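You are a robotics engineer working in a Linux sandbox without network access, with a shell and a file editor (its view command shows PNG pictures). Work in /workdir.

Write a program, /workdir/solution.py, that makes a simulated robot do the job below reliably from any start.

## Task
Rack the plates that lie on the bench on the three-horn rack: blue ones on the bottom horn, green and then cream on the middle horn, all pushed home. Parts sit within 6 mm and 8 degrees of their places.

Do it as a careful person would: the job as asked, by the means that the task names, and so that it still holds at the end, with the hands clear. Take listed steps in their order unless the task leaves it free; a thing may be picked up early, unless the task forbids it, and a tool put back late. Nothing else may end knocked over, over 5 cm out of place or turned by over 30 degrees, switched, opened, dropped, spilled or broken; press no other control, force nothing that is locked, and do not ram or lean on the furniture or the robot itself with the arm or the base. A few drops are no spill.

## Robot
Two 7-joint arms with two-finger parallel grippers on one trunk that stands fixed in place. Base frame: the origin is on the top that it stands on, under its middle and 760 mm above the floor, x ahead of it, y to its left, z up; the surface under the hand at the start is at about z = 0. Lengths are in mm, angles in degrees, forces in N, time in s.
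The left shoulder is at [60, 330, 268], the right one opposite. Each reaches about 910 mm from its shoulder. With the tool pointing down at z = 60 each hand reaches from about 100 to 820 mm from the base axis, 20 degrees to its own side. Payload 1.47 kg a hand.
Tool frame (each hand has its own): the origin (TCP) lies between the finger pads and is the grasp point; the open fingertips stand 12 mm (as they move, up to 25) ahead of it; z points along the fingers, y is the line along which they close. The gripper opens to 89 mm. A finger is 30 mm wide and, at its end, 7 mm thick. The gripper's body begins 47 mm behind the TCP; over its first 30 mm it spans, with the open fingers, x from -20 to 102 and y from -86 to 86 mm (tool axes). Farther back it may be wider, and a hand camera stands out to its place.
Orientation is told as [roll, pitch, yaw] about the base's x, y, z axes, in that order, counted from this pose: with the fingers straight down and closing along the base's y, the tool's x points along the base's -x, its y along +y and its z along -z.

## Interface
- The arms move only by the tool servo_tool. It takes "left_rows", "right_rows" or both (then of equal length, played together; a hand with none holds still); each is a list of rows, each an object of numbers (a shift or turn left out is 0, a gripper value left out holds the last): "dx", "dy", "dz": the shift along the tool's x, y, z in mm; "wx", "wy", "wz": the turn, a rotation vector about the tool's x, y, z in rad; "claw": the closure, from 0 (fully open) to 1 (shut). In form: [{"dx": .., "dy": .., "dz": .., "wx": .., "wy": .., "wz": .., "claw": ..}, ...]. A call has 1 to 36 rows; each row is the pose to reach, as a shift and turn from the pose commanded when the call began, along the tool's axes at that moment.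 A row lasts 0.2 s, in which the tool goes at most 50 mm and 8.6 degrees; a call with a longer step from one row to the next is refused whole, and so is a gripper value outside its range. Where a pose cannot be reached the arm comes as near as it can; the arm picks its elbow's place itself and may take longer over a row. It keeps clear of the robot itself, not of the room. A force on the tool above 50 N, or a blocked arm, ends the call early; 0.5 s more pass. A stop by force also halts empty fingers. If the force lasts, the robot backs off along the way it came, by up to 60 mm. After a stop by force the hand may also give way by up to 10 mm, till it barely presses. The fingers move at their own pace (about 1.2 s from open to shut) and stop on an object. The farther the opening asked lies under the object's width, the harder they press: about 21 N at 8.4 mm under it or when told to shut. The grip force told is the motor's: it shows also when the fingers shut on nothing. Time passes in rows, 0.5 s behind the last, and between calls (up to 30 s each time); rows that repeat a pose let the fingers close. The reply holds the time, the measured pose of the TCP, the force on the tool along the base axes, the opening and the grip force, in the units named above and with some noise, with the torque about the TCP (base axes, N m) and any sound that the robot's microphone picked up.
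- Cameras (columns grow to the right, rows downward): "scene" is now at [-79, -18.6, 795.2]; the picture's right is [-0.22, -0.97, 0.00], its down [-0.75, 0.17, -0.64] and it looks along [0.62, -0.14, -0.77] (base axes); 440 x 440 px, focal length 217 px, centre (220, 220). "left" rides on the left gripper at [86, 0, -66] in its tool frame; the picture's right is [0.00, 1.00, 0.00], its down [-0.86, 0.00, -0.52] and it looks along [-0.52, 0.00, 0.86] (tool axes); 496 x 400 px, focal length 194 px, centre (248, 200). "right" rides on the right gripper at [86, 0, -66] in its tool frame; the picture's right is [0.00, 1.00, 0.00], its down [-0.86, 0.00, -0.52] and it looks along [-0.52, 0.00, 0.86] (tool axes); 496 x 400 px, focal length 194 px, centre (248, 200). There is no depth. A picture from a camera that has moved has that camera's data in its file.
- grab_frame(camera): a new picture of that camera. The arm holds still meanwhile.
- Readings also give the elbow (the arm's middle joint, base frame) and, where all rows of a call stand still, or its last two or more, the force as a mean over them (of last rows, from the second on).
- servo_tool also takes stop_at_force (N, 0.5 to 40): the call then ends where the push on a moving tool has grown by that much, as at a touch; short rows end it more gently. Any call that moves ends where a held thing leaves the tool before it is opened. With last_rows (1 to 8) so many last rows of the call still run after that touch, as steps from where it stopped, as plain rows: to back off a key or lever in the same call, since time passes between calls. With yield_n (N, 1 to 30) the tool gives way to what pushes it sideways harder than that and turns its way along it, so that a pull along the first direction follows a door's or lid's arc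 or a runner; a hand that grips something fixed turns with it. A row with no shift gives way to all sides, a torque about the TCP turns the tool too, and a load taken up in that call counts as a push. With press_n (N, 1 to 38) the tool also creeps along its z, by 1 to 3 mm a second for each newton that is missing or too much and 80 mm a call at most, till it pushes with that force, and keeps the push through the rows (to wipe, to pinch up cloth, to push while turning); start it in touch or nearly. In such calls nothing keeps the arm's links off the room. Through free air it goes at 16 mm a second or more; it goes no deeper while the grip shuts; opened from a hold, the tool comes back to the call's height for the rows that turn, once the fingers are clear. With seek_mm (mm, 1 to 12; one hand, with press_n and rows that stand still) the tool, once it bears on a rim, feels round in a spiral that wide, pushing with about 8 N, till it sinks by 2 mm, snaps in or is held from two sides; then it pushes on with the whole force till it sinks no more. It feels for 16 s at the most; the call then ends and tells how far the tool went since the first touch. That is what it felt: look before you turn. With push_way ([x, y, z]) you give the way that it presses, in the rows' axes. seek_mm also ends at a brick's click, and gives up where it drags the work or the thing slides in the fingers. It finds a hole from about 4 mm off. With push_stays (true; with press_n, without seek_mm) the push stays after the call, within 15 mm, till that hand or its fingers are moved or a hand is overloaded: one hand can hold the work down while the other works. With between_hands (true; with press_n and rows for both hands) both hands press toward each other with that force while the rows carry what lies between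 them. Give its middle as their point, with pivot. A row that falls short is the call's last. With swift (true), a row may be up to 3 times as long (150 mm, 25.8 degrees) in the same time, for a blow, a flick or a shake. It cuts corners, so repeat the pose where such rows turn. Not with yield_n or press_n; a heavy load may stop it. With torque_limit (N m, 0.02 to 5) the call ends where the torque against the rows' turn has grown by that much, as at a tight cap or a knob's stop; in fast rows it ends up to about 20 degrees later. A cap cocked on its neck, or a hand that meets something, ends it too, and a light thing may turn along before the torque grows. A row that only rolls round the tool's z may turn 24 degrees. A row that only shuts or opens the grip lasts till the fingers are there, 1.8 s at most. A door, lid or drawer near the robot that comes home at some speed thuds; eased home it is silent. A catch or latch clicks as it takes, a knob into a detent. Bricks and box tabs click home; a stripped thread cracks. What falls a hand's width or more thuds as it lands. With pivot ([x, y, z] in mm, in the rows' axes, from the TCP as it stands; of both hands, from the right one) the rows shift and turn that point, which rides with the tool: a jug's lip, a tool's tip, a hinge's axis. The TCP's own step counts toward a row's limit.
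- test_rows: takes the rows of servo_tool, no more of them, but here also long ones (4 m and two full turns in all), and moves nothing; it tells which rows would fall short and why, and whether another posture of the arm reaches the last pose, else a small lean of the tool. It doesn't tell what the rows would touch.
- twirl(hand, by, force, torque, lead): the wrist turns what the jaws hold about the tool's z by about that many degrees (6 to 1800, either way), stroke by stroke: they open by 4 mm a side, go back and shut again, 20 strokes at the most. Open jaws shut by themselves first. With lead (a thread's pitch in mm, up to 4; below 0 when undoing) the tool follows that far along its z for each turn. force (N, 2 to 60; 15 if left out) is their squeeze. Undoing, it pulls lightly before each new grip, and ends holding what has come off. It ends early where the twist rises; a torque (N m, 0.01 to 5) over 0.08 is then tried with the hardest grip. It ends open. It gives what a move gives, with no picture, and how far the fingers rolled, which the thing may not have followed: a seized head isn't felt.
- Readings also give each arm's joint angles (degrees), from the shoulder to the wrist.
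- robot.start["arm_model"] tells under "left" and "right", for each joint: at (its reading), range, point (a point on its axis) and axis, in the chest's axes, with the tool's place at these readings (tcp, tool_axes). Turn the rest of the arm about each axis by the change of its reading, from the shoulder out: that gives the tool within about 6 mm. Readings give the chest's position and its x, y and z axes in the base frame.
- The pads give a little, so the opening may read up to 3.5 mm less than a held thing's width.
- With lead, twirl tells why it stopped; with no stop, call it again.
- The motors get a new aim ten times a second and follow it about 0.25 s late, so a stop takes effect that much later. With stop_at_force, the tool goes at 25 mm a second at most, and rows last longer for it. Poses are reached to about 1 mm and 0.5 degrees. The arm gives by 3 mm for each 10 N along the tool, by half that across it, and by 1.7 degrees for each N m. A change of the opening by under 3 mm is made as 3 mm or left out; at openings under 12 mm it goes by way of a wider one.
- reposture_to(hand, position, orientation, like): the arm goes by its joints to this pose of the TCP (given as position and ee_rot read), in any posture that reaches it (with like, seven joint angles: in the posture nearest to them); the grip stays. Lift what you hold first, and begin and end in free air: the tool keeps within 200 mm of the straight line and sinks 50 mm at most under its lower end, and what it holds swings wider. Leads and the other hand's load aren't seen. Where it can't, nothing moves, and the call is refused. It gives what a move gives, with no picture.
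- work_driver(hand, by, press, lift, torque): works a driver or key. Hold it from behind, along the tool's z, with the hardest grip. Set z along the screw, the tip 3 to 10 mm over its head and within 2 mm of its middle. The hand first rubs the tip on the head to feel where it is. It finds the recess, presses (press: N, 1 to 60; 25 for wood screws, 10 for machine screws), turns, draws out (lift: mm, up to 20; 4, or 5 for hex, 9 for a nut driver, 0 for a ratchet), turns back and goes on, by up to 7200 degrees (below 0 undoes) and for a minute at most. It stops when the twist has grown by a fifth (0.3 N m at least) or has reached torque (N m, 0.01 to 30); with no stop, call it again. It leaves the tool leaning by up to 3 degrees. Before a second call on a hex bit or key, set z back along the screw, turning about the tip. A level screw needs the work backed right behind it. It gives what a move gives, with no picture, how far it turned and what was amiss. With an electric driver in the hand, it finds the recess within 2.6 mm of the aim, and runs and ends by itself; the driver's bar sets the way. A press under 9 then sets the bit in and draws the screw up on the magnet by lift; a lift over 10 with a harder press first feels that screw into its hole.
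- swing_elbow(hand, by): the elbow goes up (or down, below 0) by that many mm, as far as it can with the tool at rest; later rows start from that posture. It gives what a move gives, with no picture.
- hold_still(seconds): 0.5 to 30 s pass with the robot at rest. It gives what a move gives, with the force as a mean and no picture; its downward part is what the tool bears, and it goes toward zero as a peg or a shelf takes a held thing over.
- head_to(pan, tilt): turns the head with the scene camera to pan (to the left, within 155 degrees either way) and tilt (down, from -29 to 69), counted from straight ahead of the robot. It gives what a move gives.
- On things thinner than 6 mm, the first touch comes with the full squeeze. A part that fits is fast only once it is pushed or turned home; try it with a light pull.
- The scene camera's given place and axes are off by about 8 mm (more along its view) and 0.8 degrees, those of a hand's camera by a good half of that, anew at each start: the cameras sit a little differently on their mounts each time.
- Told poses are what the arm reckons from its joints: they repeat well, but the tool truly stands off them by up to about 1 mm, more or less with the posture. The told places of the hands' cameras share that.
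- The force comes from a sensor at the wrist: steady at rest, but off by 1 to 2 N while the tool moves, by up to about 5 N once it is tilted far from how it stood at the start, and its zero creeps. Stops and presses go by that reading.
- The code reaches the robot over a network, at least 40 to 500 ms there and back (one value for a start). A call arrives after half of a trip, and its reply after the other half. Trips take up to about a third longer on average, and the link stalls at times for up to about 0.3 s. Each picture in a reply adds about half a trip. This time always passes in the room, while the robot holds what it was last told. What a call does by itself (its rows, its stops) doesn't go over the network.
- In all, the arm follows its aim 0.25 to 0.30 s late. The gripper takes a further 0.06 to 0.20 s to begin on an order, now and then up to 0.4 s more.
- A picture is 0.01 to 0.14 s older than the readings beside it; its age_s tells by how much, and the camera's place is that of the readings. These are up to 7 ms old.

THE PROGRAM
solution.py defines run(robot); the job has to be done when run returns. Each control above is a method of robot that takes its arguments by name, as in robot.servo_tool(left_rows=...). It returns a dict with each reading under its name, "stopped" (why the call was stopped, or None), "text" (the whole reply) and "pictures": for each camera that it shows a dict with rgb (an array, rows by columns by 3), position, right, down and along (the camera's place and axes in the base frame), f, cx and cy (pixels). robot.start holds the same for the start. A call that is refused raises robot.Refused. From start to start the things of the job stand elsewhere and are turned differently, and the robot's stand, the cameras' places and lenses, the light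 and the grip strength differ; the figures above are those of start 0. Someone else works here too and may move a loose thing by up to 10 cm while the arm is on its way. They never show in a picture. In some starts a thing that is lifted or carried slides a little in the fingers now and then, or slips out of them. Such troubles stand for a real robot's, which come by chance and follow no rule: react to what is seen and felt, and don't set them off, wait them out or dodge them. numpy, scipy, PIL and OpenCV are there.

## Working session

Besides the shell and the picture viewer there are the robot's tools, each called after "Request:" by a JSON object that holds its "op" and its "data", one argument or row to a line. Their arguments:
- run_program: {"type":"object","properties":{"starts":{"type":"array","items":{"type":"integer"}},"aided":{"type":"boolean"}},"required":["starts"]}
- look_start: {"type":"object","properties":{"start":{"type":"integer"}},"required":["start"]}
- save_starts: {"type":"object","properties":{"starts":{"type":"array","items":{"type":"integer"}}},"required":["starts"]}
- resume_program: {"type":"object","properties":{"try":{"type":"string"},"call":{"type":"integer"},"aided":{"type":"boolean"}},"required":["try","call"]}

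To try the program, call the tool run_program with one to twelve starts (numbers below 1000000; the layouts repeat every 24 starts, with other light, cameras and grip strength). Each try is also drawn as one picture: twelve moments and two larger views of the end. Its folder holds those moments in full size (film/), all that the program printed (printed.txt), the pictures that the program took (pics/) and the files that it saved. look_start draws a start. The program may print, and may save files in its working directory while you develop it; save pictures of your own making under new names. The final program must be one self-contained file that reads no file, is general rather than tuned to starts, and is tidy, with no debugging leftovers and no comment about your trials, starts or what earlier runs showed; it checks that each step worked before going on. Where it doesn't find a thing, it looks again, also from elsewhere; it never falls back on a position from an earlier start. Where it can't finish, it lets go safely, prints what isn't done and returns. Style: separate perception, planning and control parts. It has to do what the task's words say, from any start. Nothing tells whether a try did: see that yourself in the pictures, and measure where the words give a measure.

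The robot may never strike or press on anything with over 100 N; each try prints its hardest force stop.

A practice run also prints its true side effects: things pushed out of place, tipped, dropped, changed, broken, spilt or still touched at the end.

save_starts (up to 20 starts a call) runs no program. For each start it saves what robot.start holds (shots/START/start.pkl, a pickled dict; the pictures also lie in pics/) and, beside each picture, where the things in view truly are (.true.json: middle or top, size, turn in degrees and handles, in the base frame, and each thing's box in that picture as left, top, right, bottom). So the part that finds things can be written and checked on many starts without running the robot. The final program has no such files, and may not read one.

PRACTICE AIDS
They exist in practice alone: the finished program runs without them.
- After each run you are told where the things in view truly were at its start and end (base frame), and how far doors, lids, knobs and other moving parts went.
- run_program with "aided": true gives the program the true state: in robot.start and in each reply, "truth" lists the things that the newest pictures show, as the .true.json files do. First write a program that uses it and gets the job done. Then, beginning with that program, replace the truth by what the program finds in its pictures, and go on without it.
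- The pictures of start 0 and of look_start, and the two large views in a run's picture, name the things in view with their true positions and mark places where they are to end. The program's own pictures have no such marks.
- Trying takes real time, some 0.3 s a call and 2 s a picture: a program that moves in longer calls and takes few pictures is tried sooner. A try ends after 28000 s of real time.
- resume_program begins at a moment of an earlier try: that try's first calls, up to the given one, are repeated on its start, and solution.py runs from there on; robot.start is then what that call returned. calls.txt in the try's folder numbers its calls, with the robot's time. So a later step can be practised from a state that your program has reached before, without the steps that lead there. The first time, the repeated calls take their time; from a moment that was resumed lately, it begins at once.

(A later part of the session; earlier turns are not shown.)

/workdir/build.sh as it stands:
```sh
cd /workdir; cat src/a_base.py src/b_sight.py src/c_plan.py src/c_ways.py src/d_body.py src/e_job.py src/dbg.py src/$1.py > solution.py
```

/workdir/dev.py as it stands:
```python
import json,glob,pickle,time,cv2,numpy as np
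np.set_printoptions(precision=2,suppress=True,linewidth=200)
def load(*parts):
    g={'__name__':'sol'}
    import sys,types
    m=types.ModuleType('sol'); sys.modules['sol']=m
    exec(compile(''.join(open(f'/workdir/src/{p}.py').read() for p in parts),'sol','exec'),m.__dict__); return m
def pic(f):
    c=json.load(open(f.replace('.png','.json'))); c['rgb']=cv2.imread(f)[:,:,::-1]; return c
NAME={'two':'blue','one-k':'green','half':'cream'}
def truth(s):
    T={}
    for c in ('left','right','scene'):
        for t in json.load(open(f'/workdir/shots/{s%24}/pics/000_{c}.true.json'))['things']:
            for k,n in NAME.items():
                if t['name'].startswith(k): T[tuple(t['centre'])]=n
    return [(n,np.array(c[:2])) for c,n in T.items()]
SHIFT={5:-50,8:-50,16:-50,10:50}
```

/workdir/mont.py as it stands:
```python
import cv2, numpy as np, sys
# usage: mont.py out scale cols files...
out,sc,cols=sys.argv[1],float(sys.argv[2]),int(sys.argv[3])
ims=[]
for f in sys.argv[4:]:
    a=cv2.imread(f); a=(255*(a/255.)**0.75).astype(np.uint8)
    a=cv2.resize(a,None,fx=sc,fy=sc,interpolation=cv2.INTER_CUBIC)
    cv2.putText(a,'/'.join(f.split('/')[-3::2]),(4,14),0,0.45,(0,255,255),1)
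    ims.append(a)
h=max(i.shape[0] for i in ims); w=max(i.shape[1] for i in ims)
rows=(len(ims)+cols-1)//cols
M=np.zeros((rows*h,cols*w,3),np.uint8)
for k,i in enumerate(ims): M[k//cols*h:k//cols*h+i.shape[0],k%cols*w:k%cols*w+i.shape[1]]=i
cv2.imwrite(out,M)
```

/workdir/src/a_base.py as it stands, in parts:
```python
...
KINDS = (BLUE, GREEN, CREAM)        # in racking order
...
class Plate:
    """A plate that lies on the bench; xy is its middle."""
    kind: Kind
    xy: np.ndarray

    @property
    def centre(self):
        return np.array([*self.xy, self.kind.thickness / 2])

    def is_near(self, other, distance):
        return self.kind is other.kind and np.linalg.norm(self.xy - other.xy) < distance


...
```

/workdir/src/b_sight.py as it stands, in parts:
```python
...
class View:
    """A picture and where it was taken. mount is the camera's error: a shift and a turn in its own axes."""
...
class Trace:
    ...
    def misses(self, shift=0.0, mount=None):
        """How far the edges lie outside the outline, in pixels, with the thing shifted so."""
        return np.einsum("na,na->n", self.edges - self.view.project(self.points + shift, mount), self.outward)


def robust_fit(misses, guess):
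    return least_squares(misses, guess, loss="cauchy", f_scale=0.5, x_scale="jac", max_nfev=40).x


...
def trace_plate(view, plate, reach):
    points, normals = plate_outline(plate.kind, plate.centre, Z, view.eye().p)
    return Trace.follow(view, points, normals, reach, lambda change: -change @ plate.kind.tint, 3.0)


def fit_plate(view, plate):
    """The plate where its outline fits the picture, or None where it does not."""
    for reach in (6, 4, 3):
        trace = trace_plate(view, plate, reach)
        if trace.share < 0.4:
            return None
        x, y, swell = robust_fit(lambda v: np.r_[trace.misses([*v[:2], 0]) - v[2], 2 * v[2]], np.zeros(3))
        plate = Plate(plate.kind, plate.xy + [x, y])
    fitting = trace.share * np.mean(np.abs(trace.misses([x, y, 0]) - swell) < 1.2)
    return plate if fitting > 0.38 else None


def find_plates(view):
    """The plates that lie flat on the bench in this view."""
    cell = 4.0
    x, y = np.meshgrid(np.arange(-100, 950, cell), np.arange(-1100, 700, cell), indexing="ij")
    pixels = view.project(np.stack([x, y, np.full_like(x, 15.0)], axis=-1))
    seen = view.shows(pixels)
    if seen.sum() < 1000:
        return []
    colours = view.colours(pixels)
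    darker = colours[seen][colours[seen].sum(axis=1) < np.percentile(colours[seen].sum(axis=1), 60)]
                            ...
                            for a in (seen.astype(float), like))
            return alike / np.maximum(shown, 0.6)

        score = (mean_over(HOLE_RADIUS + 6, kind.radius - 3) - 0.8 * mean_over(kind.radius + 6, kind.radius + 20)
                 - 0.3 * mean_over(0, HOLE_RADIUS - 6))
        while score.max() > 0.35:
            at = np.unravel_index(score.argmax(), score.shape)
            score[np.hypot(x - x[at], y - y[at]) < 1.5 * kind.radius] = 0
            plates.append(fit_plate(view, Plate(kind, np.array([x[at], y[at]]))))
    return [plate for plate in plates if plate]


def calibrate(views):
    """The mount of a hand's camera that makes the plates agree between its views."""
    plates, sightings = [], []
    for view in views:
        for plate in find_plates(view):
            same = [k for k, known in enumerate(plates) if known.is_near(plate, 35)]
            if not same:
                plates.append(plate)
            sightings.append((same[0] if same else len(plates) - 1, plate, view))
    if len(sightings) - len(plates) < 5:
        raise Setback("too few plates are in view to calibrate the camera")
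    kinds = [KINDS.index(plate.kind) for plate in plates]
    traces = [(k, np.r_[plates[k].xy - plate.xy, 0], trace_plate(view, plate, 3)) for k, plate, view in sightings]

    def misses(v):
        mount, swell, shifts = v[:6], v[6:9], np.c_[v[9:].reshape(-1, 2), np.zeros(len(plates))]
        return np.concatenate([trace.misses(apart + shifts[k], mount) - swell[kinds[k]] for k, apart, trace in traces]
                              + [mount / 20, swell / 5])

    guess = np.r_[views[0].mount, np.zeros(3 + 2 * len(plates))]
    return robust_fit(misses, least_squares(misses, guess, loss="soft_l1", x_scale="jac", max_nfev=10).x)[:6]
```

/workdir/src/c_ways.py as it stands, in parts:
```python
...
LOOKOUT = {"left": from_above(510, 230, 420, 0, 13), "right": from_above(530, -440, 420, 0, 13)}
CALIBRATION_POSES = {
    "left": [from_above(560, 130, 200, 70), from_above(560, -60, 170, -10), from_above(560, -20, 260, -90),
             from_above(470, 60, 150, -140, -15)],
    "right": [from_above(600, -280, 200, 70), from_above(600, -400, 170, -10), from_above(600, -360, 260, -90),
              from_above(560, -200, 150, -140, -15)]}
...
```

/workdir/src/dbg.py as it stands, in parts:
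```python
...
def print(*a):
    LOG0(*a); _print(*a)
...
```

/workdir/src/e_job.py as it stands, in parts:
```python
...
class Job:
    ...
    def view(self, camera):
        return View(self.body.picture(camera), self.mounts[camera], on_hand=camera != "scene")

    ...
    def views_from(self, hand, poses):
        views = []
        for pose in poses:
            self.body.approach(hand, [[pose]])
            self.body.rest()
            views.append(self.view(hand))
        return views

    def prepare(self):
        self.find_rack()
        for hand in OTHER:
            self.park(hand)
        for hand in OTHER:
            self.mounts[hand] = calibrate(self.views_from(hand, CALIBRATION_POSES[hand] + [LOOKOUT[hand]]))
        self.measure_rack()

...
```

Request:
{"op": "run_program", "data": {
  "starts": [24],
  "aided": true
}}

```text
start 24: the program ran to its end; ended at 67 s after 56 calls; force stops 0; side effects: none; picture: runs/014_start24/film.png
truly, at the start (base frame, mm): two-kilo weight plate middle [465.0, -37.0, 10.0], turned 87.0 degrees; two-kilo weight plate middle [475.0, -482.0, 10.0], turned 87.0 degrees; two-kilo weight plate middle [460.0, -251.0, 10.0], turned 90.0 degrees; one-kilo weight plate middle [478.0, 193.0, 8.0], turned 88.0 degrees; one-kilo weight plate middle [661.0, 170.0, 8.0], turned 87.0 degrees; one-kilo weight plate middle [705.0, -191.0, 8.0], turned 94.0 degrees; one-kilo weight plate middle [682.0, -543.0, 8.0], turned 99.0 degrees; half-kilo weight plate middle [468.0, -677.0, 6.0], turned 87.0 degrees; half-kilo weight plate middle [657.0, -22.0, 6.0], turned 91.0 degrees; half-kilo weight plate middle [680.0, -360.0, 6.0], turned 90.0 degrees; half-kilo weight plate middle [676.0, -754.0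, 6.0], turned 107.0 degrees; one-and-a-half-kilo weight plate middle [248.0, -600.0, 601.0], turned 95.0 degrees; one-and-a-half-kilo weight plate middle [229.0, -600.0, 600.0], turned 92.0 degrees; five-kilo weight plate middle [233.0, -600.0, 145.0], turned 92.0 degrees
truly, at the end (base frame, mm): two-kilo weight plate middle [465.0, -37.0, 10.0], turned 87.0 degrees; two-kilo weight plate middle [475.0, -482.0, 10.0], turned 87.0 degrees; two-kilo weight plate middle [460.0, -251.0, 10.0], turned 90.0 degrees; one-kilo weight plate middle [478.0, 193.0, 8.0], turned 88.0 degrees; one-kilo weight plate middle [661.0, 170.0, 8.0], turned 87.0 degrees; one-kilo weight plate middle [705.0, -191.0, 8.0], turned 94.0 degrees; one-kilo weight plate middle [682.0, -543.0, 8.0], turned 99.0 degrees; half-kilo weight plate middle [468.0, -677.0, 6.0], turned 87.0 degrees; half-kilo weight plate middle [657.0, -22.0, 6.0], turned 91.0 degrees; half-kilo weight plate middle [680.0, -360.0, 6.0], turned 90.0 degrees; half-kilo weight plate middle [676.0, -754.0, 6.0], turned 107.0 degrees; one-and-a-half-kilo weight plate middle [248.0, -600.0, 601.0], turned 95.0 degrees; one-and-a-half-kilo weight plate middle [229.0, -600.0, 600.0], turned 92.0 degrees; five-kilo weight plate middle [233.0, -600.0, 145.0], turned 92.0 degrees
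@@ SETBACK too few plates are in view to calibrate the camera
.
.
.
.
.
.
.
.
.
.
.
.
```

```bash
cd /workdir && cut -c1-200 runs/014_start24/calls.log | tail -32; ls runs/014_start24/pics/*right.png; python3 mont.py /tmp/a.png 1.2 3 $(ls runs/014_start24/pics/*right.png | tail -5)
```

```text
  #41 grab_frame {'camera': 'right'}
  #42 repos r t51.4 p[602.3,-379.6,215.9] e[0.0,0.2,130.1] F[-0.2,0.1,-0.5] T[-0.01,-0.03,0.0] g88.8/0.0 q[26,18,-35,100,11,66,37]  
  #43 repos r t53.0 p[600.5,-359.8,261.3] e[-0.2,0.0,90.2] F[0.1,0.0,-0.4] T[0.0,0.02,0.0] g88.8/0.0 q[28,15,-36,96,9,72,80]  
  #44 hold_ l t54.1 p[510.1,229.8,420.1] e[0.1,13.2,-179.9] F[0.3,0.1,0.5] T[-0.03,0.05,0.0] g88.8/0.0 q[12,-12,2,102,-3,77,14]  
  #44 hold_ r t54.1 p[599.5,-360.3,260.5] e[-0.1,0.0,90.3] F[0.0,-0.1,-0.6] T[0.01,-0.01,0.0] g88.8/0.1 q[28,15,-36,96,9,72,80]  
  #45 grab_frame {'camera': 'right'}
  #46 repos r t55.9 p[594.3,-273.6,201.2] e[-3.4,-7.6,66.1] F[0.2,-0.6,0.0] T[0.09,0.03,0.02] g88.8/0.2 q[33,11,-30,112,13,53,110]  
  #47 repos r t57.2 p[559.4,-200.0,150.3] e[-0.1,-14.7,39.9] F[-0.3,-0.4,-0.3] T[0.07,-0.05,0.02] g88.8/0.1 q[40,7,-28,127,18,35,140]  
  #48 hold_ l t58.3 p[510.1,229.8,420.1] e[0.1,13.2,-179.9] F[0.2,0.3,0.4] T[-0.03,0.04,-0.01] g88.8/0.1 q[12,-12,2,102,-3,77,14]  
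  #48 hold_ r t58.3 p[559.9,-200.3,150.7] e[-0.1,-14.8,40.0] F[-0.2,-0.6,-0.5] T[0.1,-0.04,0.02] g88.8/0.0 q[40,7,-28,127,18,35,140]  
  #49 grab_frame {'camera': 'right'}
  #50 repos r t60.2 p[582.0,-254.9,217.3] e[-8.8,-14.3,76.2] F[-0.1,0.0,-0.7] T[0.02,-0.03,0.0] g88.8/0.0 q[20,3,-15,120,16,46,100]  
  #51 repos r t62.0 p[584.8,-322.1,292.3] e[-16.8,-5.3,111.2] F[-0.1,0.2,-0.4] T[-0.02,-0.02,-0.01] g88.8/0.0 q[15,-1,-18,112,13,56,60]  
  #52 repos r t63.3 p[581.1,-329.7,337.0] e[-15.4,7.4,139.7] F[0.0,-0.1,-0.5] T[0.02,-0.03,0.0] g88.8/0.0 q[0,-4,-2,108,9,61,33]  
  #53 repos r t64.7 p[574.0,-338.2,378.8] e[-4.0,16.6,169.7] F[0.1,0.0,-1.1] T[0.0,-0.04,0.0] g88.8/0.1 q[-17,-7,15,105,4,65,6]  
  #54 repos r t66.1 p[529.6,-440.3,420.9] e[0.0,13.0,-179.9] F[-0.1,0.0,-0.4] T[0.0,-0.03,-0.01] g88.8/0.0 q[-52,-9,33,97,9,78,-20]  
  #55 hold_ l t67.2 p[510.1,229.7,420.1] e[0.1,13.2,-180.0] F[0.3,0.2,0.5] T[-0.03,0.06,-0.01] g88.8/0.0 q[12,-12,2,102,-3,77,14]  
  #55 hold_ r t67.2 p[529.8,-440.1,420.8] e[0.0,13.0,-180.0] F[-0.3,0.0,0.0] T[0.01,-0.04,0.0] g88.8/0.1 q[-52,-9,33,97,9,78,-20]  
  #56 grab_frame {'camera': 'right'}
@@ SETBACK too few plates are in view to calibrate the camera
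.
.
.
.
.
.
.
.
.
.
.
.
runs/014_start24/pics/000_right.png
runs/014_start24/pics/044_right.png
runs/014_start24/pics/049_right.png
runs/014_start24/pics/054_right.png
runs/014_start24/pics/058_right.png
runs/014_start24/pics/067_right.png
```

View /tmp/a.png

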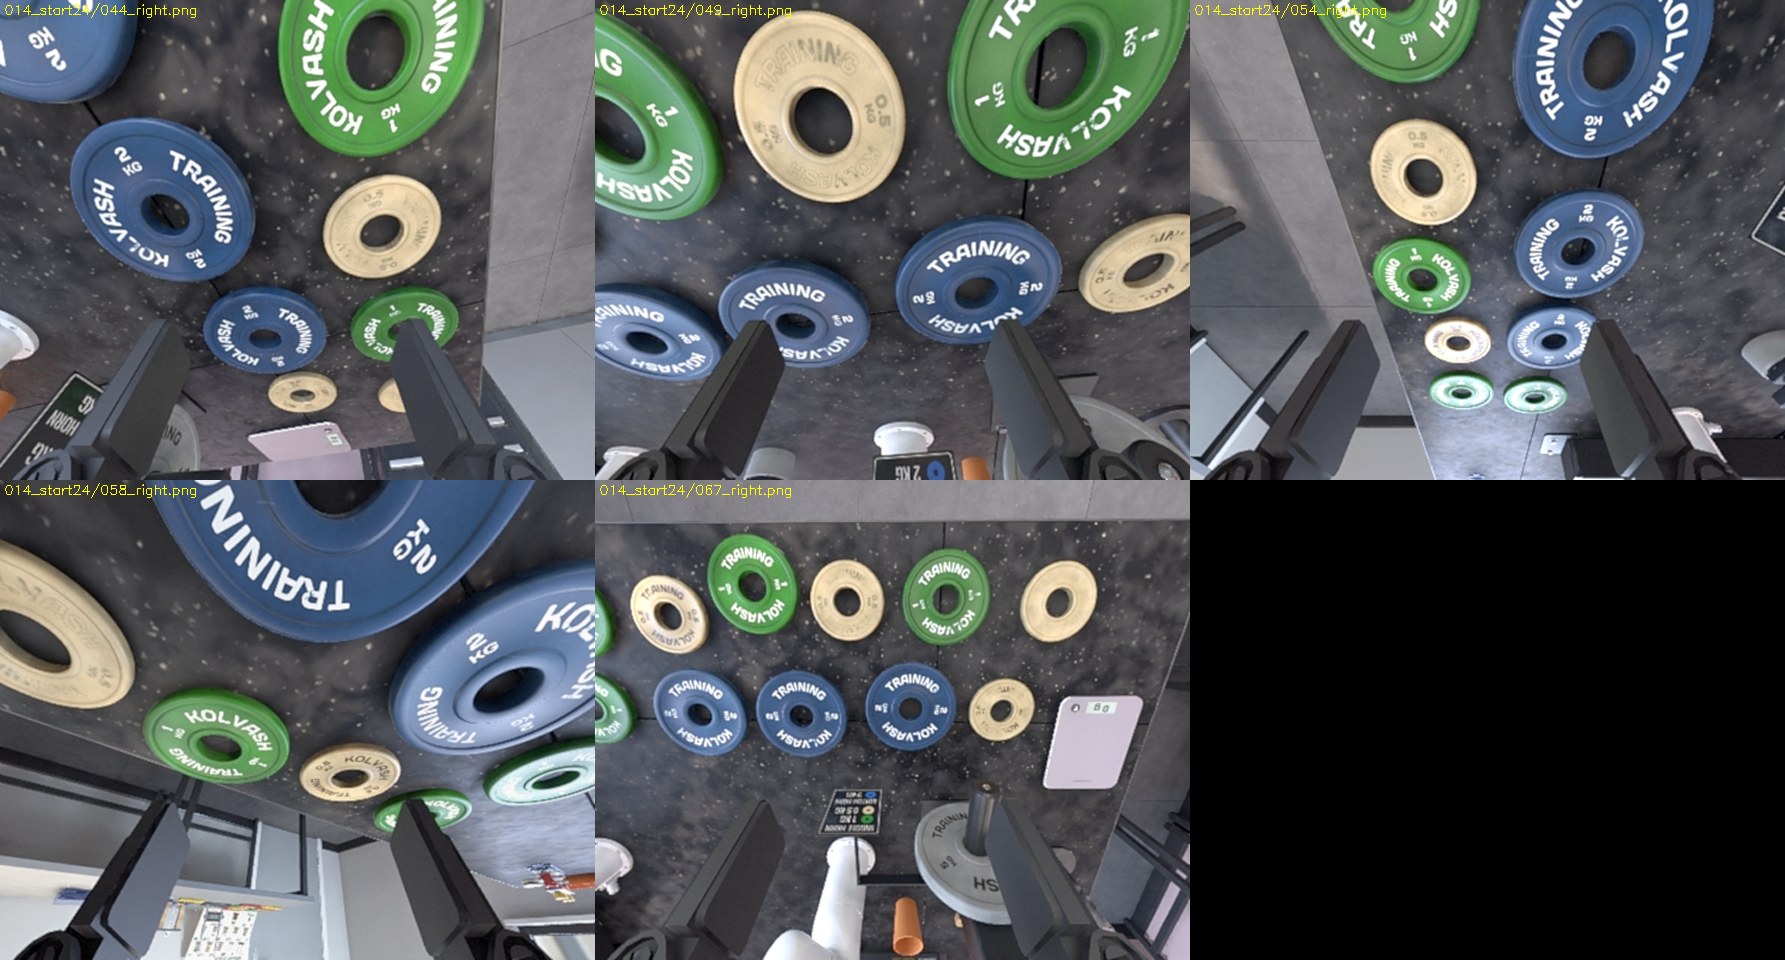

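```bash
cd /workdir && cat > t5.py <<'E'
from dev import *
m=load('a_base','b_sight')
import sys
for cam in ('left','right'):
  V=[m.View(pic(f),np.zeros(6)) for f in sorted(glob.glob(sys.argv[1]+f'/pics/*_{cam}.png'))[1:6]]
  old=m.fit_plate
  def fp(v,p):
    r=old(v,p); tr=m.trace_plate(v,r or p,3); print('   ',p.kind.name,p.xy,'ok' if r else 'FAIL',r and r.xy,'share %.2f'%tr.share,np.percentile(tr.misses(),[10,50,90]) if len(tr.points) else ''); return r
  m.fit_plate=fp
  for v in V: print(cam,v.f); m.find_plates(v)
  m.fit_plate=old
E
python3 t5.py runs/014_start24
```

```text
left 194.3
    green [664. 168.] ok [665.34 169.94] share 0.94 [1.83 1.98 2.1 ]
    green [480. 192.] ok [477.4  191.96] share 1.00 [1.13 1.52 1.8 ]
    cream [664. -20.] ok [663.86 -29.26] share 0.43 [0.8  1.25 1.63]
left 194.3
    blue [ 464. -256.] ok [ 454.95 -261.58] share 0.51 [1.96 2.61 2.86]
    blue [468. -40.] FAIL None share 0.22 [-3.02 -1.95  0.16]
    green [660. 164.] FAIL None share 0.11 [-2.35 -0.12  2.17]
    green [ 700. -192.] FAIL None share 0.12 [-3.01 -0.89  1.5 ]
    cream [656. -20.] ok [657.85 -22.15] share 0.79 [1.84 2.14 2.33]
left 194.3
    blue [460. -32.] ok [459.39 -34.64] share 1.00 [1.24 1.55 1.83]
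    green [ 704. -184.] ok [ 705.48 -189.4 ] share 0.49 [0.51 0.74 0.9 ]
    cream [652. -20.] ok [656.37 -17.02] share 1.00 [0.79 1.05 1.49]
left 194.3
    blue [464. -36.] ok [465.62 -36.57] share 0.44 [2.45 2.62 3.03]
    green [472. 192.] FAIL None share 0.21 [-2.86 -0.88  1.9 ]
    cream [656. -20.] ok [665.21 -20.22] share 0.49 [0.59 1.71 2.47]
left 194.3
    blue [460. -44.] ok [459.13 -46.64] share 0.84 [0.7  0.88 0.99]
    blue [ 456. -264.] ok [ 454.91 -265.94] share 0.83 [0.74 0.97 1.16]
    green [656. 168.] ok [657.05 166.97] share 1.00 [0.51 0.6  0.71]
    green [472. 188.] ok [470.91 188.72] share 1.00 [0.59 0.7  0.82]
    green [ 704. -196.] ok [ 704.32 -200.56] share 1.00 [0.42 0.71 0.91]
    cream [652. -24.] ok [654.9  -28.63] share 1.00 [0.41 0.65 0.84]
    cream [ 676. -356.] FAIL None share 0.04 [-3.18 -2.83 -2.1 ]
right 194.3
    blue [ 448. -252.] FAIL None share 0.48 [-1.78  0.25  2.23]
    blue [456. -40.] FAIL None share 0.09 [-2.79 -0.48  2.16]
    green [ 700. -196.] FAIL None share 0.47 [-0.99  0.2   2.33]
    cream [ 676. -368.] ok [ 677.62 -371.23] share 0.58 [2.52 2.69 3.11]
right 194.3
    blue [ 480. -480.] FAIL None share 0.06 [-1.96  0.19  2.44]
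    green [ 676. -544.] FAIL None share 0.41 [-0.24  0.83  2.7 ]
    green [ 700. -180.] FAIL None share 0.33 [-2.8  -1.3   2.09]
    cream [ 676. -352.] FAIL None share 0.00 
    cream [ 460. -668.] FAIL None share 0.08 [-2.01  0.98  2.05]
right 194.3
    blue [ 472. -476.] FAIL None share 0.49 [-0.69  0.43  2.41]
    blue [ 456. -244.] ok [ 447.99 -238.35] share 0.50 [-0.37  0.07  1.49]
    green [ 688. -540.] ok [ 689.5  -545.38] share 0.42 [2.66 2.82 2.96]
    green [ 708. -192.] FAIL None share 0.06 [-2.4  -1.65 -0.41]
    cream [ 684. -356.] ok [ 686.3  -353.83] share 1.00 [1.95 2.22 2.63]
right 194.3
    blue [ 464. -248.] FAIL None share 0.30 [-0.48  0.54  2.58]
    blue [464. -36.] FAIL None share 0.33 [-2.49  1.8   2.92]
    green [ 712. -192.] FAIL None share 0.17 [-3.12 -2.07 -0.  ]
    cream [ 692. -364.] FAIL None share 0.27 [-2.65 -0.55  2.29]
right 194.3
    blue [ 464. -480.] ok [ 462.48 -479.58] share 0.76 [1.17 1.29 1.58]
    blue [ 452. -244.] ok [ 446.24 -239.56] share 0.69 [0.33 0.76 1.26]
    blue [456. -24.] ok [451.21 -14.29] share 0.71 [-1.46 -0.9   0.22]
    green [ 676. -540.] ok [ 676.7  -543.13] share 1.00 [0.91 1.14 1.42]
    green [ 696. -184.] ok [ 699.09 -178.22] share 1.00 [0.09 0.69 1.23]
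    green [468. 204.] FAIL None share 0.16 [-3.23 -3.01 -1.43]
    cream [ 668. -756.] ok [ 671.75 -760.91] share 1.00 [0.67 0.89 1.18]
    cream [ 460. -680.] ok [ 455.4  -682.36] share 0.89 [0.7  0.93 1.19]
    cream [ 672. -356.] ok [ 672.92 -353.62] share 1.00 [0.79 0.99 1.34]
    cream [648.  -8.] ok [649.01  -4.29] share 1.00 [-1.24  0.79  1.07]
```

```bash
cd /workdir && python3 - <<'E'
p='src/a_base.py'; s=open(p).read()
s=s.replace('''    """A plate that lies on the bench; xy is its middle."""
    kind: Kind
    xy: np.ndarray

    @property
    def centre(self):
        return np.array([*self.xy, self.kind.thickness / 2])
''','''    """A plate that lies on the bench; xy is its middle, lift how much higher it seems to lie."""
    kind: Kind
    xy: np.ndarray
    lift: float = 0.0

    @property
    def centre(self):
        return np.array([*self.xy, self.kind.thickness / 2 + self.lift])
''')
open(p,'w').write(s)
p='src/b_sight.py'; s=open(p).read()
a=s.index('def fit_plate'); b=s.index('def find_plates')
s=s[:a]+'''def fit_plate(view, plate):
    """The plate where its outline fits the picture, or None where it does not."""
    for reach in (10, 6, 4, 3):
        trace = trace_plate(view, plate, reach)
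        if trace.share < 0.3:
            return None
        shift = robust_fit(lambda v: np.r_[trace.misses(v), (plate.lift + v[2]) / 20], np.zeros(3), reach / 6)
        plate = Plate(plate.kind, plate.xy + shift[:2], plate.lift + shift[2])
    return plate if trace.share * np.mean(np.abs(trace.misses(shift)) < 1.2) > 0.38 else None


'''+s[b:]
s=s.replace('''def robust_fit(misses, guess):
    return least_squares(misses, guess, loss="cauchy", f_scale=0.5, x_scale="jac", max_nfev=40).x''','''def robust_fit(misses, guess, noise=0.5):
    return least_squares(misses, guess, loss="cauchy", f_scale=noise, x_scale="jac", max_nfev=40).x''')
s=s.replace("traces = [(k, np.r_[plates[k].xy - plate.xy, 0], trace_plate","traces = [(k, np.r_[plates[k].xy - plate.xy, -plate.lift], trace_plate")
s=s.replace("known.is_near(plate, 35)","known.is_near(plate, 50)")
open(p,'w').write(s)
E
sed -i "s/r and r.xy,/r and r.centre,/" t5.py; python3 t5.py runs/014_start24
```

```text
left 194.3
    green [664. 168.] ok [663.08 170.3   14.25] share 0.92 [-0.18  0.01  0.22]
    green [480. 192.] ok [479.78 191.86  13.41] share 1.00 [-0.46  0.04  0.34]
    cream [664. -20.] ok [659.61 -19.67  18.3 ] share 0.42 [-0.19  0.02  0.22]
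left 194.3
    blue [ 464. -256.] ok [ 461.18 -254.12   17.63] share 0.52 [-0.51 -0.03  0.43]
    blue [468. -40.] FAIL None share 0.22 [-3.02 -1.95  0.16]
    green [660. 164.] FAIL None share 0.11 [-2.35 -0.12  2.17]
    green [ 700. -192.] ok [ 706.05 -192.82   12.72] share 0.40 [-0.32 -0.02  0.18]
    cream [656. -20.] ok [656.78 -23.47  12.64] share 0.79 [-0.18  0.01  0.23]
left 194.3
    blue [460. -32.] ok [461.91 -35.67  17.25] share 1.00 [-0.24 -0.01  0.22]
    green [ 704. -184.] ok [ 703.95 -188.53   11.16] share 0.49 [-0.21  0.01  0.18]
    cream [652. -20.] ok [654.   -19.21  14.18] share 1.00 [-0.23  0.01  0.23]
left 194.3
    blue [464. -36.] ok [463.73 -35.71  14.98] share 0.59 [-0.25  0.03  0.22]
    green [472. 192.] FAIL None share 0.21 [-2.86 -0.88  1.9 ]
    cream [656. -20.] ok [655.17 -19.21  13.25] share 0.60 [-0.23 -0.    0.22]
left 194.3
    blue [460. -44.] ok [461.62 -40.21  20.84] share 0.82 [-0.16  0.02  0.14]
    blue [ 456. -264.] ok [ 457.63 -254.2    21.06] share 0.82 [-0.29  0.02  0.34]
    green [656. 168.] ok [655.63 168.    15.46] share 1.00 [-0.1  0.   0.1]
    green [472. 188.] ok [473.19 189.67  18.5 ] share 1.00 [-0.1  -0.    0.11]
    green [ 704. -196.] ok [ 702.18 -193.48   15.54] share 1.00 [-0.27  0.04  0.28]
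    cream [652. -24.] ok [653.3  -23.58  15.9 ] share 1.00 [-0.26  0.03  0.25]
    cream [ 676. -356.] FAIL None share 0.04 [-3.18 -2.83 -2.1 ]
right 194.3
    blue [ 448. -252.] ok [ 454.2  -252.68   25.84] share 0.70 [-0.42  0.04  0.42]
    blue [456. -40.] FAIL None share 0.09 [-2.79 -0.48  2.16]
    green [ 700. -196.] ok [ 699.36 -191.65   22.34] share 0.62 [-0.15  0.03  0.16]
    cream [ 676. -368.] ok [ 674.25 -361.2    22.72] share 0.68 [-0.19 -0.02  0.21]
right 194.3
    blue [ 480. -480.] FAIL None share 0.06 [-1.96  0.19  2.44]
    green [ 676. -544.] ok [ 679.83 -540.05   22.19] share 0.63 [-0.19  0.03  0.18]
    green [ 700. -180.] FAIL None share 0.33 [-2.8  -1.3   2.09]
    cream [ 676. -352.] ok [ 676.78 -356.71   22.42] share 1.00 [-0.17  0.01  0.21]
    cream [ 460. -668.] FAIL None share 0.08 [-2.01  0.98  2.05]
right 194.3
    blue [ 472. -476.] ok [ 477.59 -480.17   25.25] share 0.66 [-0.13 -0.01  0.15]
    blue [ 456. -244.] ok [ 452.96 -240.43   17.45] share 0.51 [-0.71  0.01  1.76]
    green [ 688. -540.] ok [ 685.84 -541.52   21.25] share 0.43 [-0.12 -0.01  0.11]
    green [ 708. -192.] FAIL None share 0.06 [-2.4  -1.65 -0.41]
    cream [ 684. -356.] ok [ 681.7  -358.06   22.86] share 1.00 [-0.21 -0.02  0.28]
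right 194.3
    blue [ 464. -248.] ok [ 460.65 -255.95   24.11] share 0.47 [-0.15  0.03  0.16]
    blue [464. -36.] FAIL None share 0.33 [-2.49  1.8   2.92]
    green [ 712. -192.] FAIL None share 0.17 [-3.12 -2.07 -0.  ]
    cream [ 692. -364.] ok [ 679.94 -364.85   22.44] share 0.59 [-0.2   0.03  0.15]
right 194.3
    blue [ 464. -480.] ok [ 467.13 -478.33   26.72] share 0.73 [-0.12 -0.01  0.17]
    blue [ 452. -244.] ok [ 449.26 -244.     20.19] share 0.67 [-0.4  -0.02  0.41]
    blue [456. -24.] ok [447.76  -2.43  -4.12] share 0.72 [-0.57  0.02  1.13]
    green [ 676. -540.] ok [ 674.48 -539.74   22.31] share 1.00 [-0.11  0.01  0.13]
    green [ 696. -184.] ok [ 697.13 -182.8    16.13] share 1.00 [-0.55  0.02  0.52]
    green [468. 204.] FAIL None share 0.16 [-3.23 -3.01 -1.43]
    cream [ 668. -756.] ok [ 669.58 -752.32   19.59] share 1.00 [-0.2  -0.02  0.32]
    cream [ 460. -680.] ok [ 460.51 -673.94   23.64] share 0.87 [-0.17 -0.03  0.2 ]
    cream [ 672. -356.] ok [ 670.85 -356.6    21.97] share 1.00 [-0.12 -0.    0.16]
    cream [648.  -8.] ok [647.7  -14.13  17.62] share 1.00 [-1.88 -0.02  0.43]
```

```bash
cd /workdir && cat > t7.py <<'E'
from dev import *
m=load('a_base','b_sight')
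import sys
from scipy.optimize import least_squares
def project(self, points, mount=None):
    mount=self.mount if mount is None else mount
    eye = self.eye(mount[:6]); local = (points - eye.p) @ eye.R
    u=local[..., :2] / np.maximum(local[..., 2:], 1e-3)
    if len(mount)>6: u=u*(1+mount[6]/100+mount[7]/100*np.minimum((u*u).sum(-1,keepdims=True),4))
    return self.middle + self.f * u
m.View.project=project
for d in sys.argv[1:]:
  s=int(d.split('start')[1]); T=truth(s)
  for cam in ('left','right'):
    P=[pic(f) for f in sorted(glob.glob(d+f'/pics/*_{cam}.png'))[1:6]]
    mount=np.zeros(6)
    for it in range(2):
        V=[m.View(p,mount) for p in P]; mount=m.calibrate(V); print(d,cam,mount)
    V=[m.View(p,mount) for p in P]
    S=[]
    for v in V:
        for p in m.find_plates(v):
            t=min(T,key=lambda t:np.linalg.norm(t[1]-p.xy))[1]; S.append((p,t,m.trace_plate(v,p,3))); 
    E=np.array([np.r_[p.xy-t,p.lift] for p,t,_ in S]); print('  n',len(S),'mean',E.mean(0),'sd',E.std(0),'max',np.abs(E).max(0))
    for extra in (0,1):
        def mis(v): return np.concatenate([tr.misses(np.r_[t-p.xy,-p.lift],v[:6+2*extra])-v[8+m.KINDS.index(p.kind)] for p,t,tr in S])
        v=m.robust_fit(mis,np.r_[mount,np.zeros(5)]); print('  truth fit',v,'rms',np.percentile(np.abs(mis(v)),[50,90]))
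E
python3 t7.py runs/014_start24 runs/012_start0
```

```text
runs/014_start24 left [-1.44 -1.12  6.4   0.69 -0.36  0.1 ]
runs/014_start24 left [-1.31 -1.06  6.44  0.7  -0.36  0.05]
  n 18 mean [0.43 0.95 0.71] sd [0.57 0.89 1.2 ] max [1.3  3.08 2.91]
  truth fit [  -0.83    0.08    7.37    0.85   -0.39    0.24  334.99 -754.96   -0.07    0.04    0.16] rms [0.27 0.81]
  truth fit [-0.43 -0.17  8.33  0.8  -0.47  0.24 -0.48  0.01 -0.05  0.05  0.15] rms [0.26 0.8 ]
runs/014_start24 right [ 3.89 -8.97 12.92  0.26 -0.08  0.3 ]
runs/014_start24 right [ 4.07 -8.88 12.98  0.28 -0.1   0.29]
  n 21 mean [-2.05  1.78 -2.38] sd [2.27 7.18 6.54] max [ 9.34 32.02 30.01]
  truth fit [   3.98   -8.05   14.23    0.57   -0.12    0.14 1369.29 1749.85   -0.38   -0.09   -0.05] rms [0.42 1.77]
  truth fit [ 3.99 -7.98 13.17  0.62 -0.12  0.13  0.58 -0.15 -0.49 -0.12 -0.1 ] rms [0.43 1.7 ]
runs/012_start0 left [ 4.47 -0.73  0.24  0.21  0.02  0.08]
runs/012_start0 left [ 4.47 -0.71  0.27  0.22  0.01  0.08]
  n 19 mean [ 0.08  0.9  -1.67] sd [0.64 4.41 3.41] max [ 1.16 19.22 15.64]
  truth fit [  4.48  -0.33   0.83   0.27   0.02   0.15 123.5  122.46  -0.28  -0.14  -0.13] rms [0.17 0.58]
  truth fit [ 4.75 -0.52  1.36  0.23 -0.03  0.14 -0.21 -0.06 -0.26 -0.13 -0.13] rms [0.17 0.54]
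runs/012_start0 right [ 1.58  2.31  2.46 -0.04  0.19 -0.7 ]
runs/012_start0 right [ 1.49  2.35  2.38 -0.03  0.23 -0.7 ]
  n 20 mean [-0.55  1.1  -0.48] sd [0.88 1.82 2.01] max [3.2  5.34 5.66]
  truth fit [    0.98     1.69     2.62    -0.07     0.32    -0.69 -1920.6  -4160.13    -0.12    -0.05     0.  ] rms [0.38 1.09]
  truth fit [ 1.19  2.51  0.89  0.07  0.29 -0.69  0.57  0.15 -0.13 -0.06 -0.08] rms [0.32 1.  ]
```

```bash
cd /workdir && python3 - <<'E'
p='src/b_sight.py'; s=open(p).read()
s=s.replace("def fit_plate(view, plate):","def fit_plate(view, plate, leeway):").replace("np.r_[trace.misses(v), (plate.lift + v[2]) / 20], np.zeros(3), reach / 6)","np.r_[trace.misses(v), np.full(20, (plate.lift + v[2]) / leeway / 4)], np.zeros(3),\n                           reach / 6)")
s=s.replace('''def find_plates(view):
    """The plates that lie flat on the bench in this view."""''','''def find_plates(view, leeway=2.0):
    """The plates that lie flat on the bench in this view; leeway is how far off the camera's height may be."""''')
s=s.replace("Plate(kind, np.array([x[at], y[at]]))))","Plate(kind, np.array([x[at], y[at]])), leeway))")
s=s.replace("for plate in find_plates(view):\n            same","for plate in find_plates(view, leeway):\n            same").replace("def calibrate(views):","def calibrate(views, leeway):")
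open(p,'w').write(s)
p='src/e_job.py'; s=open(p).read()
s=s.replace('''            self.mounts[hand] = calibrate(self.views_from(hand, CALIBRATION_POSES[hand] + [LOOKOUT[hand]]))
''','''            views = self.views_from(hand, CALIBRATION_POSES[hand] + [LOOKOUT[hand]])
            for leeway in (25.0, 3.0):
                self.mounts[hand][:] = calibrate(views, leeway)
''')
open(p,'w').write(s)
s=open('t7.py').read().replace("m.calibrate(V)","m.calibrate(V,[25,3][it])"); open('t7.py','w').write(s)
E
python3 t7.py runs/014_start24 runs/012_start0; sh build.sh x_aided
```

```text
runs/014_start24 left [-1.44 -1.12  6.4   0.69 -0.36  0.1 ]
runs/014_start24 left [-1.32 -1.07  6.44  0.69 -0.36  0.05]
  n 18 mean [0.53 0.84 0.4 ] sd [0.56 0.64 0.65] max [1.4  1.82 1.54]
  truth fit [  -0.83    0.07    7.39    0.85   -0.39    0.24 1251.97  533.16   -0.06    0.04    0.15] rms [0.26 0.81]
  truth fit [-0.42 -0.18  8.35  0.8  -0.47  0.24 -0.48  0.01 -0.05  0.05  0.14] rms [0.25 0.8 ]
runs/014_start24 right [ 3.89 -8.97 12.92  0.26 -0.08  0.3 ]
runs/014_start24 right [ 4.05 -8.85 12.95  0.29 -0.09  0.28]
  n 20 mean [-1.58  0.1  -0.28] sd [0.96 2.65 0.78] max [ 4.96 10.75  2.82]
  truth fit [    4.1     -8.      14.13     0.57    -0.12     0.12 -3512.24 -2037.83    -0.37    -0.09    -0.05] rms [0.42 1.68]
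  truth fit [ 4.07 -7.82 13.03  0.64 -0.12  0.12  0.57 -0.1  -0.43 -0.13 -0.12] rms [0.42 1.58]
runs/012_start0 left [ 4.47 -0.73  0.24  0.21  0.02  0.08]
runs/012_start0 left [ 4.45 -0.65  0.31  0.22  0.02  0.09]
  n 18 mean [ 0.06  0.03 -0.62] sd [0.58 0.64 0.46] max [1.08 1.14 1.41]
  truth fit [   4.5    -0.32    0.8     0.27    0.02    0.15   14.24 -300.16   -0.27   -0.14   -0.13] rms [0.16 0.53]
  truth fit [ 4.76 -0.49  1.33  0.23 -0.02  0.14 -0.22 -0.05 -0.26 -0.13 -0.12] rms [0.16 0.5 ]
runs/012_start0 right [ 1.58  2.31  2.46 -0.04  0.19 -0.7 ]
runs/012_start0 right [ 1.49  2.35  2.38 -0.03  0.23 -0.7 ]
  n 20 mean [-0.6   0.86 -0.11] sd [0.73 1.18 0.77] max [3.03 3.88 2.19]
  truth fit [    0.99     1.7      2.61    -0.07     0.32    -0.69 -2855.71  1218.62    -0.12    -0.05     0.  ] rms [0.38 1.09]
  truth fit [ 1.2   2.5   0.92  0.06  0.28 -0.69  0.56  0.15 -0.13 -0.06 -0.08] rms [0.31 1.  ]
```

Request:
{"op": "run_program", "data": {
  "starts": [24],
  "aided": true
}}

```text
start 24: the program ran to its end; ended at 196 s after 132 calls; force stops 0; side effects: plate blue is still touched; picture: runs/015_start24/film.png
truly, at the start (base frame, mm): two-kilo weight plate middle [465.0, -37.0, 10.0], turned 87.0 degrees; two-kilo weight plate middle [475.0, -482.0, 10.0], turned 87.0 degrees; two-kilo weight plate middle [460.0, -251.0, 10.0], turned 90.0 degrees; one-kilo weight plate middle [478.0, 193.0, 8.0], turned 88.0 degrees; one-kilo weight plate middle [661.0, 170.0, 8.0], turned 87.0 degrees; one-kilo weight plate middle [705.0, -191.0, 8.0], turned 94.0 degrees; one-kilo weight plate middle [682.0, -543.0, 8.0], turned 99.0 degrees; half-kilo weight plate middle [468.0, -677.0, 6.0], turned 87.0 degrees; half-kilo weight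 plate middle [657.0, -22.0, 6.0], turned 91.0 degrees; half-kilo weight plate middle [680.0, -360.0, 6.0], turned 90.0 degrees; half-kilo weight plate middle [676.0, -754.0, 6.0], turned 107.0 degrees; one-and-a-half-kilo weight plate middle [248.0, -600.0, 601.0], turned 95.0 degrees; one-and-a-half-kilo weight plate middle [229.0, -600.0, 600.0], turned 92.0 degrees; five-kilo weight plate middle [233.0, -600.0, 145.0], turned 92.0 degrees
truly, at the end (base frame, mm): two-kilo weight plate middle [291.0, -600.0, 148.0], turned 85.0 degrees; two-kilo weight plate middle [475.0, -482.0, 10.0], turned 87.0 degrees; two-kilo weight plate middle [446.0, -235.0, 17.0], turned 89.0 degrees; one-kilo weight plate middle [478.0, 193.0, 8.0], turned 88.0 degrees; one-kilo weight plate middle [661.0, 170.0, 8.0], turned 87.0 degrees; one-kilo weight plate middle [705.0, -191.0, 8.0], turned 94.0 degrees; one-kilo weight plate middle [682.0, -543.0, 8.0], turned 99.0 degrees; half-kilo weight plate middle [468.0, -677.0, 6.0], turned 87.0 degrees; half-kilo weight plate middle [657.0, -22.0, 6.0], turned 91.0 degrees; half-kilo weight plate middle [680.0, -360.0, 6.0], turned 90.0 degrees; half-kilo weight plate middle [676.0, -754.0, 6.0], turned 107.0 degrees; one-and-a-half-kilo weight plate middle [248.0, -600.0, 601.0], turned 95.0 degrees; one-and-a-half-kilo weight plate middle [229.0, -600.0, 600.0], turned 92.0 degrees; five-kilo weight plate middle [233.0, -600.0, 145.0], turned 92.0 degrees
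truly, parts that move: check scale tare button slides from 0 (shut) to 2 (open) mm: -0 at the start, -0 to -0 on the way, -0 at the end
@@ mounts [-1.16, -1.07, 6.55, 0.72, -0.4, 0.12] [4.11, -8.6, 13.16, 0.33, -0.13, 0.34]
@@ hover left blue [465.3 -36.6] offset [ 0.4 -0.4] err [0.8 0. ]
@@ held blue [49.7 -0.2 59.4] slip [-0.2 -0.4 -3.4] tilt 87 yaw 84.0
@@ held blue [49.  -0.1 59.3] slip [-0.1 -0.8 -2.9] tilt 87 yaw 84.0
@@ push blue short 37.3 [233.0, -600.0, 145.0] 87 92.0 F [ 0.4  0.4 -1. ]
@@ hover left blue [ 460.7 -250.4] offset [ 0.2 -0.2] err [0.9 0.4]
@@ SETBACK the left hand was stopped on its way
.
.
.
.
.
.
.
.
.
.
.
.
```

```bash
cd /workdir && sed -n '/hover left blue \[465/,$p' runs/015_start24/calls.log | cut -c1-230 | grep -v 'hold_ l\|repos'
```

```text
@@ hover left blue [465.3 -36.6] offset [ 0.4 -0.4] err [0.8 0. ]
  #82 servo6 l t97.2 p[494.8,13.6,50.5] e[0.0,-0.1,150.1] F[-0.3,0.3,0.4] T[-0.05,-0.05,0.0] g88.8/0.1 q[25,28,12,112,-8,41,12]  
  #83 servo11 l t100.0 p[494.8,13.2,19.0] e[0.0,0.0,150.1] F[-0.3,0.2,0.6] T[-0.04,-0.04,0.01] g88.8/0.1 q[25,31,11,112,-10,37,13] {'stop_at_force': 5.0} 
  #84 servo2 l t101.6 p[495.2,13.2,19.1] e[0.1,0.1,149.8] F[-1.0,-1.6,0.5] T[1.04,-0.73,0.44] g74.0/27.7 q[25,31,12,112,-10,37,12]  
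  #85 servo7 l t103.7 p[492.3,14.3,85.4] e[-1.4,-0.5,149.9] F[0.0,-0.4,-19.3] T[1.01,-0.57,0.0] g74.0/27.3 q[25,24,13,111,-9,47,12]  
  #86 servo8 l t107.1 p[462.2,17.3,102.2] e[1.2,-0.7,-179.8] F[0.0,-0.2,-19.2] T[1.17,-0.01,0.01] g73.6/27.4 q[27,17,10,118,-2,45,39]  
  #87 servo21 l t111.9 p[441.7,-71.0,163.9] e[90.2,0.3,179.8] F[-1.1,1.6,-20.3] T[0.05,0.01,0.22] g73.6/27.5 q[-4,28,29,130,106,70,-71]  
  #88 servo2 r t113.5 p[530.4,-440.3,420.0] e[0.0,12.9,-179.9] F[-0.2,-0.1,-0.9] T[0.0,-0.05,0.0] g50.0/0.1 q[4,-8,-17,97,1,78,-13]  
  #92 servo3 r t119.5 p[377.8,-81.0,350.7] e[-0.1,-45.0,-0.2] F[-0.5,0.1,-0.7] T[-0.02,-0.13,-0.01] g50.0/0.1 q[27,-40,21,145,-27,44,-118]  
  #93 servo16 r t123.3 p[432.9,-79.0,293.3] e[-0.1,-45.0,0.3] F[-0.4,-0.1,-0.7] T[0.01,-0.11,0.01] g50.0/0.0 q[18,-29,22,146,-37,29,-112] {'stop_at_force': 6.0} 
  #94 servo2 r t125.1 p[433.1,-80.0,293.5] e[-0.3,-45.0,0.4] F[-0.2,-1.8,-0.8] T[-0.24,-0.29,-0.25] g18.8/27.8 q[18,-29,22,146,-37,30,-112]  
  #95 servo2 l t126.3 p[441.4,-73.4,165.5] e[90.2,0.5,-180.0] F[-1.9,-0.6,-4.7] T[-0.16,0.06,0.2] g88.8/1.2 q[-4,28,29,130,106,69,-71]  
  #96 servo9 l t129.6 p[438.1,21.5,158.6] e[90.2,0.0,179.8] F[-1.1,1.7,-0.5] T[-0.11,0.01,0.2] g88.8/0.1 q[-12,24,23,136,95,78,-70]  
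  #97 servo30 r t136.2 p[417.0,-591.6,227.0] e[4.2,-43.9,-92.9] F[-0.1,0.2,-14.2] T[0.02,0.06,0.01] g18.8/28.1 q[-33,-15,11,143,-55,46,-73]  
  #98 hold_ r t137.3 p[417.1,-591.5,227.1] e[4.2,-43.9,-93.0] F[0.0,0.2,-14.3] T[0.01,0.07,0.0] g18.8/27.6 q[-33,-15,11,143,-55,46,-73]  
  #99 grab_frame {'camera': 'right'}
@@ held blue [49.7 -0.2 59.4] slip [-0.2 -0.4 -3.4] tilt 87 yaw 84.0
  #100 servo5 r t139.0 p[394.0,-593.0,232.3] e[4.1,-44.8,-92.9] F[0.0,0.2,-14.3] T[0.04,0.06,0.0] g18.8/27.9 q[-33,-20,10,146,-56,45,-74]  
  #101 hold_ r t140.1 p[394.1,-592.9,232.5] e[4.2,-44.8,-92.9] F[-0.3,0.1,-14.4] T[0.03,0.03,0.03] g18.8/27.4 q[-33,-20,10,146,-56,45,-74]  
  #102 grab_frame {'camera': 'right'}
@@ held blue [49.  -0.1 59.3] slip [-0.1 -0.8 -2.9] tilt 87 yaw 84.0
  #103 servo3 r t141.4 p[387.2,-592.6,232.9] e[4.3,-45.2,-93.0] F[-0.1,0.1,-14.7] T[0.01,0.05,0.02] g18.8/27.7 q[-33,-21,9,148,-56,45,-74]  
  #104 servo20 r t146.0 p[340.0,-593.1,228.7] e[4.3,-44.9,-93.1] F[0.0,0.1,-14.5] T[0.03,0.07,0.0] g18.8/27.6 q[-33,-31,5,156,-56,43,-78] {'stop_at_force': 8.0} 
  #105 servo2 r t148.6 p[340.3,-593.3,227.4] e[4.3,-44.8,-93.0] F[0.1,0.1,-1.1] T[-0.13,-0.01,-0.01] g34.8/0.2 q[-33,-30,5,156,-56,43,-78]  
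  #106 servo10 r t151.2 p[408.4,-535.1,297.6] e[5.0,-45.3,-93.4] F[0.2,0.4,-0.6] T[-0.11,0.01,-0.03] g34.8/0.1 q[-26,-26,14,141,-45,58,-79]  
  #107 servo2 r t152.6 p[408.2,-535.1,297.4] e[5.1,-45.3,-93.4] F[-0.1,0.1,-0.7] T[-0.1,-0.02,0.0] g61.6/0.1 q[-26,-26,14,141,-45,58,-79]  
  #112 servo1 r t159.1 p[440.0,-580.5,173.5] e[53.0,-9.0,165.0] F[-0.1,0.5,-1.0] T[-0.16,0.04,0.01] g61.6/0.0 q[-4,10,-7,125,-55,71,31]  
  #113 servo10 r t161.7 p[391.8,-581.2,170.7] e[52.9,-8.9,164.8] F[-0.3,0.5,-1.0] T[-0.14,0.01,0.05] g61.6/0.0 q[-5,2,-8,135,-58,69,33] {'stop_at_force': 10.0} 
  #114 servo20 r t165.0 p[344.0,-580.0,174.9] e[43.9,-10.2,167.8] F[0.1,0.1,-1.3] T[-0.14,0.05,-0.01] g61.6/0.0 q[-7,-10,-11,144,-54,64,23] {'stop_at_force': 24.0} STOP
  #115 servo35 r t169.0 p[320.1,-580.6,176.5] e[41.8,-10.3,168.5] F[0.4,0.4,-1.0] T[-0.14,0.07,-0.02] g61.6/0.0 q[-8,-16,-12,149,-54,63,20] {'stop_at_force': 16.0} STOP
  #116 grab_frame {'camera': 'right'}
@@ push blue short 37.3 [233.0, -600.0, 145.0] 87 92.0 F [ 0.4  0.4 -1. ]
  #117 servo8 r t171.3 p[441.8,-580.4,174.1] e[52.7,-8.9,164.8] F[-0.4,0.3,-0.8] T[-0.12,-0.01,0.05] g61.6/0.1 q[-5,10,-6,125,-55,71,31]  
  #123 grab_frame {'camera': 'left'}
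  #124 grab_frame {'camera': 'right'}
  #127 servo2 l t186.3 p[464.4,-184.6,149.1] e[0.1,0.0,150.0] F[-0.3,-0.1,0.4] T[0.02,-0.05,0.01] g88.8/0.1 q[43,42,13,71,-9,68,27]  
  #128 grab_frame {'camera': 'left'}
@@ hover left blue [ 460.7 -250.4] offset [ 0.2 -0.2] err [0.9 0.4]
  #129 servo6 l t188.5 p[489.7,-200.5,51.2] e[0.1,0.0,150.0] F[-0.2,-0.2,0.5] T[0.03,-0.03,-0.02] g88.8/0.0 q[44,55,12,64,-11,62,26]  
  #130 servo11 l t191.3 p[489.7,-200.5,20.0] e[0.1,0.0,150.0] F[-0.1,-0.2,0.9] T[0.04,-0.01,-0.01] g88.8/0.1 q[44,58,11,64,-11,59,26] {'stop_at_force': 5.0} 
  #131 servo2 l t193.2 p[489.8,-200.5,19.9] e[0.2,0.1,150.2] F[0.1,1.1,0.8] T[-0.95,0.28,-0.51] g74.0/28.0 q[44,58,11,65,-11,58,26]  
  #132 servo7 l t195.7 p[476.6,-186.0,29.4] e[-1.8,-4.8,150.2] F[-0.4,-2.7,-16.6] T[0.09,-0.83,-0.08] g74.0/27.7 q[45,57,11,63,-10,66,26]  STOP
     ! ['stops so far: 1', 'stopped in row 7 (left hand): the arm was blocked; the commanded pose is now the measured one']
@@ SETBACK the left hand was stopped on its way
.
.
.
.
.
.
.
.
.
.
.
.
```

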